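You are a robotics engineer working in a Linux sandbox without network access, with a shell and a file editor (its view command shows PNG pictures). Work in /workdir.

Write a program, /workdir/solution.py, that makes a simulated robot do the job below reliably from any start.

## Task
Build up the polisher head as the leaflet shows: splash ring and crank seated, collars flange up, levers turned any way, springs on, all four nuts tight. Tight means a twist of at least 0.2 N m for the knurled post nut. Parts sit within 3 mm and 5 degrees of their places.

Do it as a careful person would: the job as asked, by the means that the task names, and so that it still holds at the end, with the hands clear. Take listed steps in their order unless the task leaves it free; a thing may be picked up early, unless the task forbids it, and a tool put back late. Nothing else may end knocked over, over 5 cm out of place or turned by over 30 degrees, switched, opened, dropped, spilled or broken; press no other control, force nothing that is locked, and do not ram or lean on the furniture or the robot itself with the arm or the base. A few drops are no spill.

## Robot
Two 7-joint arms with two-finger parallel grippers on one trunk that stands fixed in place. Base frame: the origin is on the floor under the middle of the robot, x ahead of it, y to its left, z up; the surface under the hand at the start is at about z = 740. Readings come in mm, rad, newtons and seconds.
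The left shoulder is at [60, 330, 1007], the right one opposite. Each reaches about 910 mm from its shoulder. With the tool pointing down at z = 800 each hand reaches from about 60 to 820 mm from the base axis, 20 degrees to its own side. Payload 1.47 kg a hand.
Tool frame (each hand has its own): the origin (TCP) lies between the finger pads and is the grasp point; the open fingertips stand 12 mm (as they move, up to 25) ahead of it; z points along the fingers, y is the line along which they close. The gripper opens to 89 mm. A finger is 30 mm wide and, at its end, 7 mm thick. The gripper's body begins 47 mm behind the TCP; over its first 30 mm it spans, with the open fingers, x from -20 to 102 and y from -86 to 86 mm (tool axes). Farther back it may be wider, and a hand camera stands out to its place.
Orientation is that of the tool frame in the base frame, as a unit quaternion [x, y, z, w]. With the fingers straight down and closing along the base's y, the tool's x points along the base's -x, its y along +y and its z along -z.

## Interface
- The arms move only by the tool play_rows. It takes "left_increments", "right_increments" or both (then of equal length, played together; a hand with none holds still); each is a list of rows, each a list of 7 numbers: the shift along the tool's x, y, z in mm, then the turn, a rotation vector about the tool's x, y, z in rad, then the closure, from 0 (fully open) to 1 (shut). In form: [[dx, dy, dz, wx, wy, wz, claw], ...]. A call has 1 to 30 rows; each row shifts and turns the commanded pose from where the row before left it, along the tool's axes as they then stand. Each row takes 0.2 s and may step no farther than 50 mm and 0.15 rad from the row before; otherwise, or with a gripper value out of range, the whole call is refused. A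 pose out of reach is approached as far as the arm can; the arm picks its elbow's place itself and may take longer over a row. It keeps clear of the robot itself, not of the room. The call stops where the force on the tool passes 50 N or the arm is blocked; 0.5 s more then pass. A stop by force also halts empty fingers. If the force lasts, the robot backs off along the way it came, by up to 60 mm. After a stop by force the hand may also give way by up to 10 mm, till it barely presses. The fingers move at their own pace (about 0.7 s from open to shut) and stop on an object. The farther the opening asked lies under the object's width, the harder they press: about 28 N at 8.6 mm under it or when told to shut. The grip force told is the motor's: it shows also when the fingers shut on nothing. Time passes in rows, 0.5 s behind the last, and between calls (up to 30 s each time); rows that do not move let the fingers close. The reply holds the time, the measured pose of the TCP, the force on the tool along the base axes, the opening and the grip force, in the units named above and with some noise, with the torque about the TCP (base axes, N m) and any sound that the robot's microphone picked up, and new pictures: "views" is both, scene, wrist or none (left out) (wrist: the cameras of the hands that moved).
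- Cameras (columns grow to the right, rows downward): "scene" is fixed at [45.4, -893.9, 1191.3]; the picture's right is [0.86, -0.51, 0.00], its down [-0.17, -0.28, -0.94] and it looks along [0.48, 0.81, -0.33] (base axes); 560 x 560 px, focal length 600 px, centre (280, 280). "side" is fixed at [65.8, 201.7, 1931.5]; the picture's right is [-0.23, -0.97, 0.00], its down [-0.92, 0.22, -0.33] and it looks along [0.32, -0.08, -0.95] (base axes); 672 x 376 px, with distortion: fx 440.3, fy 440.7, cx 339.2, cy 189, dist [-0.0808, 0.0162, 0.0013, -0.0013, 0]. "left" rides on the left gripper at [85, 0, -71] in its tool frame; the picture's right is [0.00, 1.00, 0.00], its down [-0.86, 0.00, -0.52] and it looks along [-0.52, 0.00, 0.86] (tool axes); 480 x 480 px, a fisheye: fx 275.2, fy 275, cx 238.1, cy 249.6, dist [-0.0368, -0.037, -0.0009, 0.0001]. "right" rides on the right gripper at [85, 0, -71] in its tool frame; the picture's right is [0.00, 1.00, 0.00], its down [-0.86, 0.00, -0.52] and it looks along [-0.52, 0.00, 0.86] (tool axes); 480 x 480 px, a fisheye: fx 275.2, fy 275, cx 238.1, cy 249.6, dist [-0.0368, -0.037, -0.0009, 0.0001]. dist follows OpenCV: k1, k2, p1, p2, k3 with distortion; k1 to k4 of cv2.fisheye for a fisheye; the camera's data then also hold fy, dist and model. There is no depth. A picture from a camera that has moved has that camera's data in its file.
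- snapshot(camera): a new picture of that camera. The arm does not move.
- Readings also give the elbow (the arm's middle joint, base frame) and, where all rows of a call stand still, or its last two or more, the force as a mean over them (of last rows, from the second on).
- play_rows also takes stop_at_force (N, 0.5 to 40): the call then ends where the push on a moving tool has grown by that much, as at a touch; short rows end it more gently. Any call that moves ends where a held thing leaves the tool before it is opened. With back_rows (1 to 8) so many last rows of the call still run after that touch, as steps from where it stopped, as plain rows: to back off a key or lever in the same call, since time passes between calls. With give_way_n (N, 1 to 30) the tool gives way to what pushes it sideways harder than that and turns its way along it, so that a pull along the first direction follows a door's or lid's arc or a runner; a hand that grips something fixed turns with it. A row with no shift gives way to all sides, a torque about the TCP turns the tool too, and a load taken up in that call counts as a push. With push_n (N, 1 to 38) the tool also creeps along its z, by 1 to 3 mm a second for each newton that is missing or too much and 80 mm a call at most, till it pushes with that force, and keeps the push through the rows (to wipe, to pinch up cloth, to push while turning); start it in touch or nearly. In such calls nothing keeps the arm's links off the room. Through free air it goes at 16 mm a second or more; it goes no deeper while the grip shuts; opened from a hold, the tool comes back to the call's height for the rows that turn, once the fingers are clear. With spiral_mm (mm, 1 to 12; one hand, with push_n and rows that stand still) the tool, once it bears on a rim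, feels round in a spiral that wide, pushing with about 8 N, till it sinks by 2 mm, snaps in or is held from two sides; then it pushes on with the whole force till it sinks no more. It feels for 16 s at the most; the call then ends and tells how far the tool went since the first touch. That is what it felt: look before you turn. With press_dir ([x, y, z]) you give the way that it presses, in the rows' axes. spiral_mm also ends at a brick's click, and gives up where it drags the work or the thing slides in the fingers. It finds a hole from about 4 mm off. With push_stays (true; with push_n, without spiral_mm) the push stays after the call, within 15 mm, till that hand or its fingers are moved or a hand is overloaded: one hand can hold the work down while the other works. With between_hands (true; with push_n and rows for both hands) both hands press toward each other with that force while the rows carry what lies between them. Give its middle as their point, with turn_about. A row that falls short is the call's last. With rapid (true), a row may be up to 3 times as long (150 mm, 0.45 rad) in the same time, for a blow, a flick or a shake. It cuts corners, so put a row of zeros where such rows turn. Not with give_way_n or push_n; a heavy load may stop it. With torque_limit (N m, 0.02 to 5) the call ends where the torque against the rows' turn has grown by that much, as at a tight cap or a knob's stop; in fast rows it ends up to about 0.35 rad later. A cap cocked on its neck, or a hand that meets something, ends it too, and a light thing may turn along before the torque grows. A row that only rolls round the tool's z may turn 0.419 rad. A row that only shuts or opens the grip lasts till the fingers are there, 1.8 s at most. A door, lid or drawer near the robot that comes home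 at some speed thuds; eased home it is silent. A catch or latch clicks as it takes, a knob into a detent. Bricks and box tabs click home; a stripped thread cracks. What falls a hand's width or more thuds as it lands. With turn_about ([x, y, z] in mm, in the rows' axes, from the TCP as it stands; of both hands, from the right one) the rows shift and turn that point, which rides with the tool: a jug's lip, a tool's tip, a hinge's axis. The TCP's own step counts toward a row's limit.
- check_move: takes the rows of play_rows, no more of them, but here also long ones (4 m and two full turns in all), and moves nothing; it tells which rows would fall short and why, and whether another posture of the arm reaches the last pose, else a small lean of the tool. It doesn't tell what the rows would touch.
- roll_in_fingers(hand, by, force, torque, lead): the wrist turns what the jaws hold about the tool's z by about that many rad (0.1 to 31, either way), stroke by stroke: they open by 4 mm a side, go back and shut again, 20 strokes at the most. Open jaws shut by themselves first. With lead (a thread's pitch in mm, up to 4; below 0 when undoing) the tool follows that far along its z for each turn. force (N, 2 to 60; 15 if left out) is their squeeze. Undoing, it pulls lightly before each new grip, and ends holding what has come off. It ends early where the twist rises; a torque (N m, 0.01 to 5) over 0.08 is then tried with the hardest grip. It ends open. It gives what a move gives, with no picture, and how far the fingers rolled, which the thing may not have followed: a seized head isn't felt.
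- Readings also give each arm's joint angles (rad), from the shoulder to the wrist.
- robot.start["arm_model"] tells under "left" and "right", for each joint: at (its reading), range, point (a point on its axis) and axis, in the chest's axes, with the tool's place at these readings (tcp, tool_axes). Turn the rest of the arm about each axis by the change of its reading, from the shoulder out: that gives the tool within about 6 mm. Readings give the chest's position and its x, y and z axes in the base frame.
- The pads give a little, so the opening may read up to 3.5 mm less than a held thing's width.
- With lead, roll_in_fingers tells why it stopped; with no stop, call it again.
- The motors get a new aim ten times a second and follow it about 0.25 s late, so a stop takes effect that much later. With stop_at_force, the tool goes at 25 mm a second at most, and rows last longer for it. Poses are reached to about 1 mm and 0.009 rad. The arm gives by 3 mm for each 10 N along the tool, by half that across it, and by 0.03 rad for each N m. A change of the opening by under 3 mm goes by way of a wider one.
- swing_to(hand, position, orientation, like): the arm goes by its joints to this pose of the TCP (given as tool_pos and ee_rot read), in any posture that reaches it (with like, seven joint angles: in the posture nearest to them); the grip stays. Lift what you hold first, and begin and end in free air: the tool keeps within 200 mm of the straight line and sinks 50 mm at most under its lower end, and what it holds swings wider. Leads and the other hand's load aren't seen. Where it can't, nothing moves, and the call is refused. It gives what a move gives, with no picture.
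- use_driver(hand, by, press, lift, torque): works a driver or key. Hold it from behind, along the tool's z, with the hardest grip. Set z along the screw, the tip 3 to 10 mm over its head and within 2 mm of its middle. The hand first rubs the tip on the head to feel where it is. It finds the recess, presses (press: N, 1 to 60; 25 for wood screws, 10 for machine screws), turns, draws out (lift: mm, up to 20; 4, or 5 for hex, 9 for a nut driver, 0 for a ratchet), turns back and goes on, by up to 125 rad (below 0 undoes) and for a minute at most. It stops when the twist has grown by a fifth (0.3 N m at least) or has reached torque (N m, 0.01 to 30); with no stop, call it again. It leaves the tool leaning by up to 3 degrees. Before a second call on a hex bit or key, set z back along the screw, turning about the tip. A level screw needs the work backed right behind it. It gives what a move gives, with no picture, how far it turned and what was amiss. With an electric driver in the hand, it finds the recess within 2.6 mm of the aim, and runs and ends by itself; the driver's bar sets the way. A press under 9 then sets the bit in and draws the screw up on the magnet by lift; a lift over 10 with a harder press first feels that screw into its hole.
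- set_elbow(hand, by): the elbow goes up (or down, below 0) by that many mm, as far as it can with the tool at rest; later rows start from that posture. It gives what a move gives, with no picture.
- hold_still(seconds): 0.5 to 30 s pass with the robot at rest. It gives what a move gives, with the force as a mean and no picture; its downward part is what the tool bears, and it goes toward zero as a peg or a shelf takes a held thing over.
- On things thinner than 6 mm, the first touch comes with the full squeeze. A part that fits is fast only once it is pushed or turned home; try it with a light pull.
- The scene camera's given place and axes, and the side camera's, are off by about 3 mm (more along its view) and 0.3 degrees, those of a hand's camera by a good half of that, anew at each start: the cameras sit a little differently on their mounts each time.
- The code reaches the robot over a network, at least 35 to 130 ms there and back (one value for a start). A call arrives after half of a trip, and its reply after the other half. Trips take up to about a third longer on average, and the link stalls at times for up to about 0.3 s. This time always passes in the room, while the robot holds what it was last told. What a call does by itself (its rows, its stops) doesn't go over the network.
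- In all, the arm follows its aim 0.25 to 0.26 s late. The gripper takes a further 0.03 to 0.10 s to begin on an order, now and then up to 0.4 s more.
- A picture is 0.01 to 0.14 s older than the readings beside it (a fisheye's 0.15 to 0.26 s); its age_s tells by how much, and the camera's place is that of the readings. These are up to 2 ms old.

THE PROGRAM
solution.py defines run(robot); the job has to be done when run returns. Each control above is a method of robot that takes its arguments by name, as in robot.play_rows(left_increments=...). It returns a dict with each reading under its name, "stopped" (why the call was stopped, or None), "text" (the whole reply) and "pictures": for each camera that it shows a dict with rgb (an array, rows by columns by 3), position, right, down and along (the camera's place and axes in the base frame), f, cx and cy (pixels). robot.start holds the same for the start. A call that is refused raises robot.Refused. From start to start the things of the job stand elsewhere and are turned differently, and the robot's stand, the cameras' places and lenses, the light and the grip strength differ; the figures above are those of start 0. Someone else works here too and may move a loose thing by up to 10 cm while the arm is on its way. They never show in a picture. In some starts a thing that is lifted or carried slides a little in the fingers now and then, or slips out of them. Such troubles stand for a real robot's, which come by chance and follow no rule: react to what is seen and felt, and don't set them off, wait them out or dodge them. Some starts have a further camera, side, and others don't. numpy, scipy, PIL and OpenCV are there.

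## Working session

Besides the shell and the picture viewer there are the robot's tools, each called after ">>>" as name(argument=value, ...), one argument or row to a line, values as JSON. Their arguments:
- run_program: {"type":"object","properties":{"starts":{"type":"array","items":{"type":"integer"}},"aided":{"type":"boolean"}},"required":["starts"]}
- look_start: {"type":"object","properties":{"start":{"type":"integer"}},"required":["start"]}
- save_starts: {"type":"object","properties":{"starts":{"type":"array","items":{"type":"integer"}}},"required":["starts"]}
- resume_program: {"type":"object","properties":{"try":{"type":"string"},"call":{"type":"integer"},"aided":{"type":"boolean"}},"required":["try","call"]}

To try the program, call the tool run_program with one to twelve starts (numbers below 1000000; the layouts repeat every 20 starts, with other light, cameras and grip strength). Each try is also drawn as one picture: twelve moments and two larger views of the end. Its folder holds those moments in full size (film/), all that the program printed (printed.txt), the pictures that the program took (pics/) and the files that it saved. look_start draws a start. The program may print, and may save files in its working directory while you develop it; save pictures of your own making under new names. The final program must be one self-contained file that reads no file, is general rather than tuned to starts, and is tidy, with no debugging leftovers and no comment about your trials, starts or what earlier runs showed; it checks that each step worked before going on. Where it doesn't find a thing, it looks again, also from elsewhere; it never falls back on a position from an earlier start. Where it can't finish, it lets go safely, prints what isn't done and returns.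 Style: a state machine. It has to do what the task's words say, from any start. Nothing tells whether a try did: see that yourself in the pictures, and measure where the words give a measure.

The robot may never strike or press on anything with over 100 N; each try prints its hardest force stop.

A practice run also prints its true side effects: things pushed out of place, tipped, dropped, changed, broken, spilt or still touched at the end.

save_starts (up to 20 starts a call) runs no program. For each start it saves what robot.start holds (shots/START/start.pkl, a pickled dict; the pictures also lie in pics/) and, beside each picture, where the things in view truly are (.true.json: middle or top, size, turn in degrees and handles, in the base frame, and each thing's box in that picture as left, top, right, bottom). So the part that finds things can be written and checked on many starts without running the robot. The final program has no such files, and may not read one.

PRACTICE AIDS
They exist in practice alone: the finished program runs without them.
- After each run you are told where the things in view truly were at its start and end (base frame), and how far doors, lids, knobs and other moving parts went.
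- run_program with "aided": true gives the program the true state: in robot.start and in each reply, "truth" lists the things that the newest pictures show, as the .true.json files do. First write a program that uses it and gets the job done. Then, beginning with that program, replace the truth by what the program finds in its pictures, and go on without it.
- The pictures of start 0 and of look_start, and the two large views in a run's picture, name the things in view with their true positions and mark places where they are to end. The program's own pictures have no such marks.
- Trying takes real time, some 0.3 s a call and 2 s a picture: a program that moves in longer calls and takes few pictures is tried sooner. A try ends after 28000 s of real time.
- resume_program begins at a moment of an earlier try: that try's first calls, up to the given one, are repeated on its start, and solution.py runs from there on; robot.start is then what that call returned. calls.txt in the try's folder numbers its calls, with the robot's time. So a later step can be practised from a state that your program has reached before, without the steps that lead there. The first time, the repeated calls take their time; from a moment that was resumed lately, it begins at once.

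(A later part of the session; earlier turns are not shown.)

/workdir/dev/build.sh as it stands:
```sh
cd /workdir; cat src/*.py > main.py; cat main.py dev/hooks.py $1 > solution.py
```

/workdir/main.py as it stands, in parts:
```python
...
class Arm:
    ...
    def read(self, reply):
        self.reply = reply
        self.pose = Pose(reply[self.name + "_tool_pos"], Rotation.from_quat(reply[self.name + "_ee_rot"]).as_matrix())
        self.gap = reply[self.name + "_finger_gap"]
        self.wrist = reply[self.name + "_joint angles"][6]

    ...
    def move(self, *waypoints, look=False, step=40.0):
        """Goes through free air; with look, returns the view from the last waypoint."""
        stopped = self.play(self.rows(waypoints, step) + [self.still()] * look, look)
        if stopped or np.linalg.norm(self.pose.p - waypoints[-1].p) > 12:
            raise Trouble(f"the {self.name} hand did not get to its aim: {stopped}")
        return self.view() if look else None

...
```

>>> run_program(
  starts=[0,1,4],
  aided=true,
)

```text
start 0: the program crashed; ended at 21 s after 9 calls; force stops 0; side effects: none; picture: runs/012_start0/film.png
truly, at the start (base frame, mm): splash ring middle [459.0, 384.0, 748.0], turned 77.0 degrees; orbit crank middle [526.0, 575.0, 753.0], turned 32.0 degrees; post collar middle [287.0, 389.0, 755.0], turned -12.0 degrees; loose clamp lever middle [699.0, -215.0, 751.0], turned 150.0 degrees; pressure spring middle [324.0, 149.0, 749.0], turned 165.0 degrees; post collar middle [305.0, 206.0, 755.0], turned -178.0 degrees; loose clamp lever middle [304.0, -58.0, 751.0], turned -82.0 degrees; pressure spring middle [287.0, 58.0, 749.0], turned -119.0 degrees; post collar middle [299.0, 453.0, 755.0], turned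 6.0 degrees; loose clamp lever middle [394.0, -275.0, 751.0], turned -95.0 degrees; pressure spring middle [623.0, -148.0, 749.0], turned 5.0 degrees; post collar middle [297.0, 295.0, 755.0], turned -155.0 degrees; loose clamp lever middle [584.0, -432.0, 751.0], turned -35.0 degrees; pressure spring middle [446.0, -139.0, 749.0], turned 173.0 degrees; knurled post nut middle [366.0, -127.0, 748.0], turned 147.0 degrees; knurled post nut middle [484.0, -344.0, 748.0], turned -100.0 degrees
truly, at the end (base frame, mm): splash ring middle [459.0, 384.0, 748.0], turned 77.0 degrees; orbit crank middle [526.0, 575.0, 753.0], turned 32.0 degrees; post collar middle [287.0, 389.0, 755.0], turned -12.0 degrees; loose clamp lever middle [699.0, -215.0, 751.0], turned 150.0 degrees; pressure spring middle [324.0, 149.0, 749.0], turned 165.0 degrees; post collar middle [305.0, 206.0, 755.0], turned -178.0 degrees; loose clamp lever middle [304.0, -58.0, 751.0], turned -82.0 degrees; pressure spring middle [287.0, 58.0, 749.0], turned -119.0 degrees; post collar middle [299.0, 453.0, 755.0], turned 6.0 degrees; loose clamp lever middle [394.0, -275.0, 751.0], turned -95.0 degrees; pressure spring middle [623.0, -148.0, 749.0], turned 5.0 degrees; post collar middle [297.0, 295.0, 755.0], turned -155.0 degrees; loose clamp lever middle [584.0, -432.0, 751.0], turned -35.0 degrees; pressure spring middle [446.0, -139.0, 749.0], turned 173.0 degrees; knurled post nut middle [366.0, -127.0, 748.0], turned 147.0 degrees; knurled post nut middle [484.0, -344.0, 748.0], turned -100.0 degrees
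Traceback (most recent call last):
  File "solution.py", line 1726, in run
    try: p.job.run()
         ~~~~~~~~~^^
  File "solution.py", line 1304, in run
    state = state()
  File "solution.py", line 1712, in g
    r = f(self)
  File "solution.py", line 1398, in measure_plate
    plate = refine_plate([self.travel(pose, look=True) for pose in poses], plate)
                          ~~~~~~~~~~~^^^^^^^^^^^^^^^^^
  File "solution.py", line 1346, in travel
    return arm.move(*[pose for pose in route if pose is not arm.pose], *[goal] * (over.p[2] > goal.p[2]), look=look)
                                                                        ~~~~~~~^~~~~~~~~~~~~~~~~~~~~~~~~
TypeError: can't multiply sequence by non-int of type 'numpy.bool'

start 1: the program crashed; ended at 22 s after 9 calls; force stops 0; side effects: none; picture: runs/012_start1/film.png
truly, at the start (base frame, mm): splash ring middle [590.0, 277.0, 748.0], turned -92.0 degrees; orbit crank middle [418.0, 444.0, 753.0], turned 144.0 degrees; post collar middle [402.0, 341.0, 755.0], turned -157.0 degrees; loose clamp lever middle [691.0, -248.0, 751.0], turned 25.0 degrees; pressure spring middle [369.0, -219.0, 749.0], turned 88.0 degrees; post collar middle [597.0, 475.0, 755.0], turned 34.0 degrees; loose clamp lever middle [352.0, -36.0, 751.0], turned -81.0 degrees; pressure spring middle [354.0, -117.0, 749.0], turned 60.0 degrees; post collar middle [372.0, 219.0, 755.0], turned -5.0 degrees; loose clamp lever middle [486.0, -414.0, 751.0], turned 21.0 degrees; pressure spring middle [681.0, -28.0, 749.0], turned 16.0 degrees; post collar middle [464.0, 267.0, 755.0], turned -85.0 degrees; loose clamp lever middle [498.0, -311.0, 751.0], turned 155.0 degrees; pressure spring middle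 [453.0, -235.0, 749.0], turned -108.0 degrees; knurled post nut middle [375.0, -411.0, 748.0], turned 61.0 degrees; knurled post nut middle [368.0, 90.0, 748.0], turned -79.0 degrees
truly, at the end (base frame, mm): splash ring middle [590.0, 277.0, 748.0], turned -92.0 degrees; orbit crank middle [418.0, 444.0, 753.0], turned 144.0 degrees; post collar middle [402.0, 341.0, 755.0], turned -157.0 degrees; loose clamp lever middle [691.0, -248.0, 751.0], turned 25.0 degrees; pressure spring middle [369.0, -219.0, 749.0], turned 88.0 degrees; post collar middle [597.0, 475.0, 755.0], turned 34.0 degrees; loose clamp lever middle [352.0, -36.0, 751.0], turned -81.0 degrees; pressure spring middle [354.0, -117.0, 749.0], turned 60.0 degrees; post collar middle [372.0, 219.0, 755.0], turned -5.0 degrees; loose clamp lever middle [486.0, -414.0, 751.0], turned 21.0 degrees; pressure spring middle [681.0, -28.0, 749.0], turned 16.0 degrees; post collar middle [464.0, 267.0, 755.0], turned -85.0 degrees; loose clamp lever middle [498.0, -311.0, 751.0], turned 155.0 degrees; pressure spring middle [453.0, -235.0, 749.0], turned -108.0 degrees; knurled post nut middle [375.0, -411.0, 748.0], turned 61.0 degrees; knurled post nut middle [368.0, 90.0, 748.0], turned -79.0 degrees
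Traceback (most recent call last):
  File "solution.py", line 1726, in run
    try: p.job.run()
         ~~~~~~~~~^^
  File "solution.py", line 1304, in run
    state = state()
  File "solution.py", line 1712, in g
    r = f(self)
  File "solution.py", line 1398, in measure_plate
    plate = refine_plate([self.travel(pose, look=True) for pose in poses], plate)
                          ~~~~~~~~~~~^^^^^^^^^^^^^^^^^
  File "solution.py", line 1346, in travel
    return arm.move(*[pose for pose in route if pose is not arm.pose], *[goal] * (over.p[2] > goal.p[2]), look=look)
                                                                        ~~~~~~~^~~~~~~~~~~~~~~~~~~~~~~~~
TypeError: can't multiply sequence by non-int of type 'numpy.bool'

start 4: the program crashed; ended at 22 s after 9 calls; force stops 0; side effects: none; picture: runs/012_start4/film.png
truly, at the start (base frame, mm): splash ring middle [699.0, 220.0, 748.0], turned -66.0 degrees; orbit crank middle [640.0, 453.0, 753.0], turned -51.0 degrees; post collar middle [369.0, 19.0, 755.0], turned -98.0 degrees; loose clamp lever middle [675.0, -356.0, 751.0], turned 38.0 degrees; pressure spring middle [415.0, -216.0, 749.0], turned 109.0 degrees; post collar middle [386.0, 128.0, 755.0], turned -103.0 degrees; loose clamp lever middle [647.0, -225.0, 751.0], turned 70.0 degrees; pressure spring middle [392.0, -468.0, 749.0], turned -19.0 degrees; post collar middle [390.0, 335.0, 755.0], turned -2.0 degrees; loose clamp lever middle [594.0, -515.0, 751.0], turned 61.0 degrees; pressure spring middle [684.0, -512.0, 749.0], turned -40.0 degrees; post collar middle [490.0, 210.0, 755.0], turned -27.0 degrees; loose clamp lever middle [385.0, -352.0, 751.0], turned -102.0 degrees; pressure spring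 middle [494.0, -231.0, 749.0], turned 122.0 degrees; knurled post nut middle [372.0, -220.0, 748.0], turned -174.0 degrees; knurled post nut middle [365.0, -114.0, 748.0], turned -6.0 degrees
truly, at the end (base frame, mm): splash ring middle [699.0, 220.0, 748.0], turned -66.0 degrees; orbit crank middle [640.0, 453.0, 753.0], turned -51.0 degrees; post collar middle [369.0, 19.0, 755.0], turned -98.0 degrees; loose clamp lever middle [675.0, -356.0, 751.0], turned 38.0 degrees; pressure spring middle [415.0, -216.0, 749.0], turned 109.0 degrees; post collar middle [386.0, 128.0, 755.0], turned -103.0 degrees; loose clamp lever middle [647.0, -225.0, 751.0], turned 70.0 degrees; pressure spring middle [392.0, -468.0, 749.0], turned -19.0 degrees; post collar middle [390.0, 335.0, 755.0], turned -2.0 degrees; loose clamp lever middle [594.0, -515.0, 751.0], turned 61.0 degrees; pressure spring middle [684.0, -512.0, 749.0], turned -40.0 degrees; post collar middle [490.0, 210.0, 755.0], turned -27.0 degrees; loose clamp lever middle [385.0, -352.0, 751.0], turned -102.0 degrees; pressure spring middle [494.0, -231.0, 749.0], turned 122.0 degrees; knurled post nut middle [372.0, -220.0, 748.0], turned -174.0 degrees; knurled post nut middle [365.0, -114.0, 748.0], turned -6.0 degrees
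Traceback (most recent call last):
  File "solution.py", line 1726, in run
    try: p.job.run()
         ~~~~~~~~~^^
  File "solution.py", line 1304, in run
    state = state()
  File "solution.py", line 1712, in g
    r = f(self)
  File "solution.py", line 1395, in measure_plate
    self.use(min(self.arms, key=lambda arm: flat_distance(arm.shoulder, plate.p)))
    ~~~~~~~~^^^^^^^^^^^^^^^^^^^^^^^^^^^^^^^^^^^^^^^^^^^^^^^^^^^^^^^^^^^^^^^^^^^^^^
  File "solution.py", line 1317, in use
    self.park()
    ~~~~~~~~~^^
  File "solution.py", line 1322, in park
    self.travel(arm.swung(PARKING[arm.name], np.clip(arm.swing(arm.pose), 30, 330)))
    ~~~~~~~~~~~^^^^^^^^^^^^^^^^^^^^^^^^^^^^^^^^^^^^^^^^^^^^^^^^^^^^^^^^^^^^^^^^^^^^^
  File "solution.py", line 1346, in travel
    return arm.move(*[pose for pose in route if pose is not arm.pose], *[goal] * (over.p[2] > goal.p[2]), look=look)
                                                                        ~~~~~~~^~~~~~~~~~~~~~~~~~~~~~~~~
TypeError: can't multiply sequence by non-int of type 'numpy.bool'
```

```bash
cd /workdir && python - <<'E'
p='src/h_job.py'; s=open(p).read()
s=s.replace("""        return arm.move(*[pose for pose in route if pose is not arm.pose], *[goal] * (over.p[2] > goal.p[2]), look=look)""","""        if over.p[2] > goal.p[2]:
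            route.append(goal)
        return arm.move(*[pose for pose in route if pose is not arm.pose], look=look)""")
open(p,'w').write(s)
E
grep -n '\] \* ' src/*.py | cut -c1-170; sh dev/build.sh; cat runs/012_start0/trace.txt | head -14
```

```text
src/a_base.py:125:    a, b = (np.linspace(0, 1, int(np.linalg.norm(side) / step) + 2)[:, None] * side for side in (side_a, side_b))
src/b_view.py:44:        return q[..., :2] * (theta * self._spread(theta) / r)[..., None] * self.focal + self.centre
src/b_view.py:129:        profile = lookup(np.float32(self.rgb), uv[:, None] + across[:, None] * steps[:, None], cv2.INTER_CUBIC)
src/d_parts.py:205:            curves.append(np.broadcast_arrays(centres + radii[:, None] * side, along + flares[:, None] * side, weight[..., None]))
src/d_parts.py:209:        return uv, heading, weight[..., 0] * ~hidden(self.kind, points, unit(eye - points)) * lookup(self.view.clear, uv)
src/d_parts.py:222:        terms = [self.edge_score] * self.edges
src/e_bench.py:50:            clouds += [self.leaflet.apply(p[p[:, 2] * LEAFLET_DEPTH < (p[:, 0] + 8) * LEAFLET_HEIGHT]) for p in sides]
src/f_arm.py:101:        return [0.0] * 6 + [self.claw]
src/f_arm.py:115:        stopped = self.play(self.rows(waypoints, step) + [self.still()] * look, look)
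src/f_arm.py:146:        return self.play([[0.0, 0.0, advance / count, 0.0, 0.0, angle / count, self.claw]] * count, **options)
src/g_plan.py:49:        tool = Pose(below - back * unit(R[:, 2] * [1, 1, 0]) - corner, R)
src/g_plan.py:74:    off = np.linalg.norm(obstacles - eye - share[:, None] * sight, axis=1)
src/g_plan.py:170:        leans = [0] if grip.square else [0, 12, 24, 34 if kind is LEVER else 24] + [90] * (self.part.pose.tilt > 135)
src/g_plan.py:171:        pitches = [kind.rests[0][1]] + [0, -12] * (kind is LEVER and not grip.square)
src/h_job.py:283:                    arm.play([[0, 0, 0, 0, 0, angle / 5, arm.claw]] * 5, push_n=5, torque_limit=0.2)
src/h_job.py:285:                arm.play([arm.still()] * 2, push_n=9, spiral_mm=2.5 + attempt)
src/h_job.py:394:        left += [f"{len(self.loose_nuts)} x nut to tighten"] * bool(self.loose_nuts)
survey 0s 
    1 3s l n11  [330.5, 561.6, 1025.0] F [-0.7, 0.3, 0.2] Tz -0.04 g 88.7 j7 -1.8  
    2 4s l n2  [329.3, 559.3, 1024.8] F [-0.4, -0.1, -0.3] Tz -0.01 g 88.7 j7 -1.8  
    3 7s r n12  [379.4, -428.8, 1027.1] F [-0.2, -0.1, -0.3] Tz 0.01 g 88.6 j7 -2.8 PIC 
    4 9s r n10  [399.8, -132.1, 1022.4] F [0.5, -0.5, 0.2] Tz 0.05 g 88.6 j7 -2.7 PIC 
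    5 11s r n8  [603.2, -247.6, 1023.2] F [-0.3, -0.1, -0.5] Tz 0.0 g 88.6 j7 -2.9 PIC 
    6 14s r n11  [328.2, -521.1, 1024.8] F [0.3, 1.0, 0.2] Tz 0.0 g 88.6 j7 -2.5  
    7 16s l n6  [379.6, 498.7, 1024.2] F [0.3, -0.1, 0.9] Tz 0.0 g 88.7 j7 -2.1 PIC 
    8 19s l n10  [400.1, 178.6, 1024.7] F [0.4, 0.7, 0.2] Tz -0.03 g 88.7 j7 -2.2 PIC 
    9 21s l n10  [599.8, 403.7, 1022.4] F [-0.1, 0.6, 0.0] Tz 0.02 g 88.7 j7 -2.4 PIC 
  plate [470.48, 68.85, 786.0] 0.16 [array([ 1. , -0.2,  1. ]), array([-1.5,  0.1, -1.7])] [1, 1, 4, 4, 4, 4]
  cpu 13.8
measure_plate 21s 
Traceback (most recent call last):
```

>>> run_program(
  starts=[0,4],
  aided=true,
)

```text
start 0: the program ran to its end; ended at 525 s after 234 calls; force stops 0; side effects: none; picture: runs/013_start0/film.png
truly, at the start (base frame, mm): splash ring middle [459.0, 384.0, 748.0], turned 77.0 degrees; orbit crank middle [526.0, 575.0, 753.0], turned 32.0 degrees; post collar middle [287.0, 389.0, 755.0], turned -12.0 degrees; loose clamp lever middle [699.0, -215.0, 751.0], turned 150.0 degrees; pressure spring middle [324.0, 149.0, 749.0], turned 165.0 degrees; post collar middle [305.0, 206.0, 755.0], turned -178.0 degrees; loose clamp lever middle [304.0, -58.0, 751.0], turned -82.0 degrees; pressure spring middle [287.0, 58.0, 749.0], turned -119.0 degrees; post collar middle [299.0, 453.0, 755.0], turned 6.0 degrees; loose clamp lever middle [394.0, -275.0, 751.0], turned -95.0 degrees; pressure spring middle [623.0, -148.0, 749.0], turned 5.0 degrees; post collar middle [297.0, 295.0, 755.0], turned -155.0 degrees; loose clamp lever middle [584.0, -432.0, 751.0], turned -35.0 degrees; pressure spring middle [446.0, -139.0, 749.0], turned 173.0 degrees; knurled post nut middle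 [366.0, -127.0, 748.0], turned 147.0 degrees; knurled post nut middle [484.0, -344.0, 748.0], turned -100.0 degrees
truly, at the end (base frame, mm): splash ring middle [473.0, 70.0, 794.0], turned 32.0 degrees; orbit crank middle [472.0, 70.0, 805.0], turned -92.0 degrees; post collar middle [566.0, 164.0, 801.0], turned -42.0 degrees; loose clamp lever middle [550.0, -19.0, 828.0], turned 148.0 degrees; pressure spring middle [324.0, 149.0, 749.0], turned 165.0 degrees; post collar middle [378.0, 164.0, 801.0], turned -179.0 degrees; loose clamp lever middle [580.0, 155.0, 828.0], turned -44.0 degrees; pressure spring middle [566.0, -24.0, 844.0], turned -148.0 degrees; post collar middle [566.0, -25.0, 801.0], turned -56.0 degrees; loose clamp lever middle [389.0, -36.0, 828.0], turned -61.0 degrees; pressure spring middle [378.0, 164.0, 844.0], turned 51.0 degrees; post collar middle [378.0, -24.0, 801.0], turned 160.0 degrees; loose clamp lever middle [394.0, 168.0, 828.0], turned 0.0 degrees; pressure spring middle [566.0, 164.0, 844.0], turned -159.0 degrees; knurled post nut middle [366.0, -127.0, 748.0], turned 147.0 degrees; knurled post nut middle [484.0, -344.0, 748.0], turned -100.0 degrees

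start 4: the program ran to its end; ended at 1058 s after 477 calls; force stops 0; side effects: none; picture: runs/013_start4/film.png
truly, at the start (base frame, mm): splash ring middle [699.0, 220.0, 748.0], turned -66.0 degrees; orbit crank middle [640.0, 453.0, 753.0], turned -51.0 degrees; post collar middle [369.0, 19.0, 755.0], turned -98.0 degrees; loose clamp lever middle [675.0, -356.0, 751.0], turned 38.0 degrees; pressure spring middle [415.0, -216.0, 749.0], turned 109.0 degrees; post collar middle [386.0, 128.0, 755.0], turned -103.0 degrees; loose clamp lever middle [647.0, -225.0, 751.0], turned 70.0 degrees; pressure spring middle [392.0, -468.0, 749.0], turned -19.0 degrees; post collar middle [390.0, 335.0, 755.0], turned -2.0 degrees; loose clamp lever middle [594.0, -515.0, 751.0], turned 61.0 degrees; pressure spring middle [684.0, -512.0, 749.0], turned -40.0 degrees; post collar middle [490.0, 210.0, 755.0], turned -27.0 degrees; loose clamp lever middle [385.0, -352.0, 751.0], turned -102.0 degrees; pressure spring middle [494.0, -231.0, 749.0], turned 122.0 degrees; knurled post nut middle [372.0, -220.0, 748.0], turned -174.0 degrees; knurled post nut middle [365.0, -114.0, 748.0], turned -6.0 degrees
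truly, at the end (base frame, mm): splash ring middle [522.0, -30.0, 794.0], turned -21.0 degrees; orbit crank middle [522.0, -30.0, 805.0], turned -91.0 degrees; post collar middle [616.0, -124.0, 801.0], turned -127.0 degrees; loose clamp lever middle [425.0, -108.0, 828.0], turned 89.0 degrees; pressure spring middle [615.0, 64.0, 844.0], turned 141.0 degrees; post collar middle [428.0, -125.0, 801.0], turned -118.0 degrees; loose clamp lever middle [617.0, -108.0, 828.0], turned 75.0 degrees; pressure spring middle [428.0, -125.0, 844.0], turned 30.0 degrees; post collar middle [428.0, 64.0, 801.0], turned -32.0 degrees; loose clamp lever middle [602.0, 73.0, 828.0], turned 136.0 degrees; pressure spring middle [427.0, 64.0, 844.0], turned 18.0 degrees; post collar middle [616.0, 64.0, 801.0], turned -39.0 degrees; loose clamp lever middle [441.0, 55.0, 828.0], turned -47.0 degrees; pressure spring middle [616.0, -125.0, 844.0], turned 122.0 degrees; knurled post nut middle [428.0, -124.0, 861.0], turned 177.0 degrees; knurled post nut middle [365.0, -114.0, 748.0], turned -6.0 degrees
```

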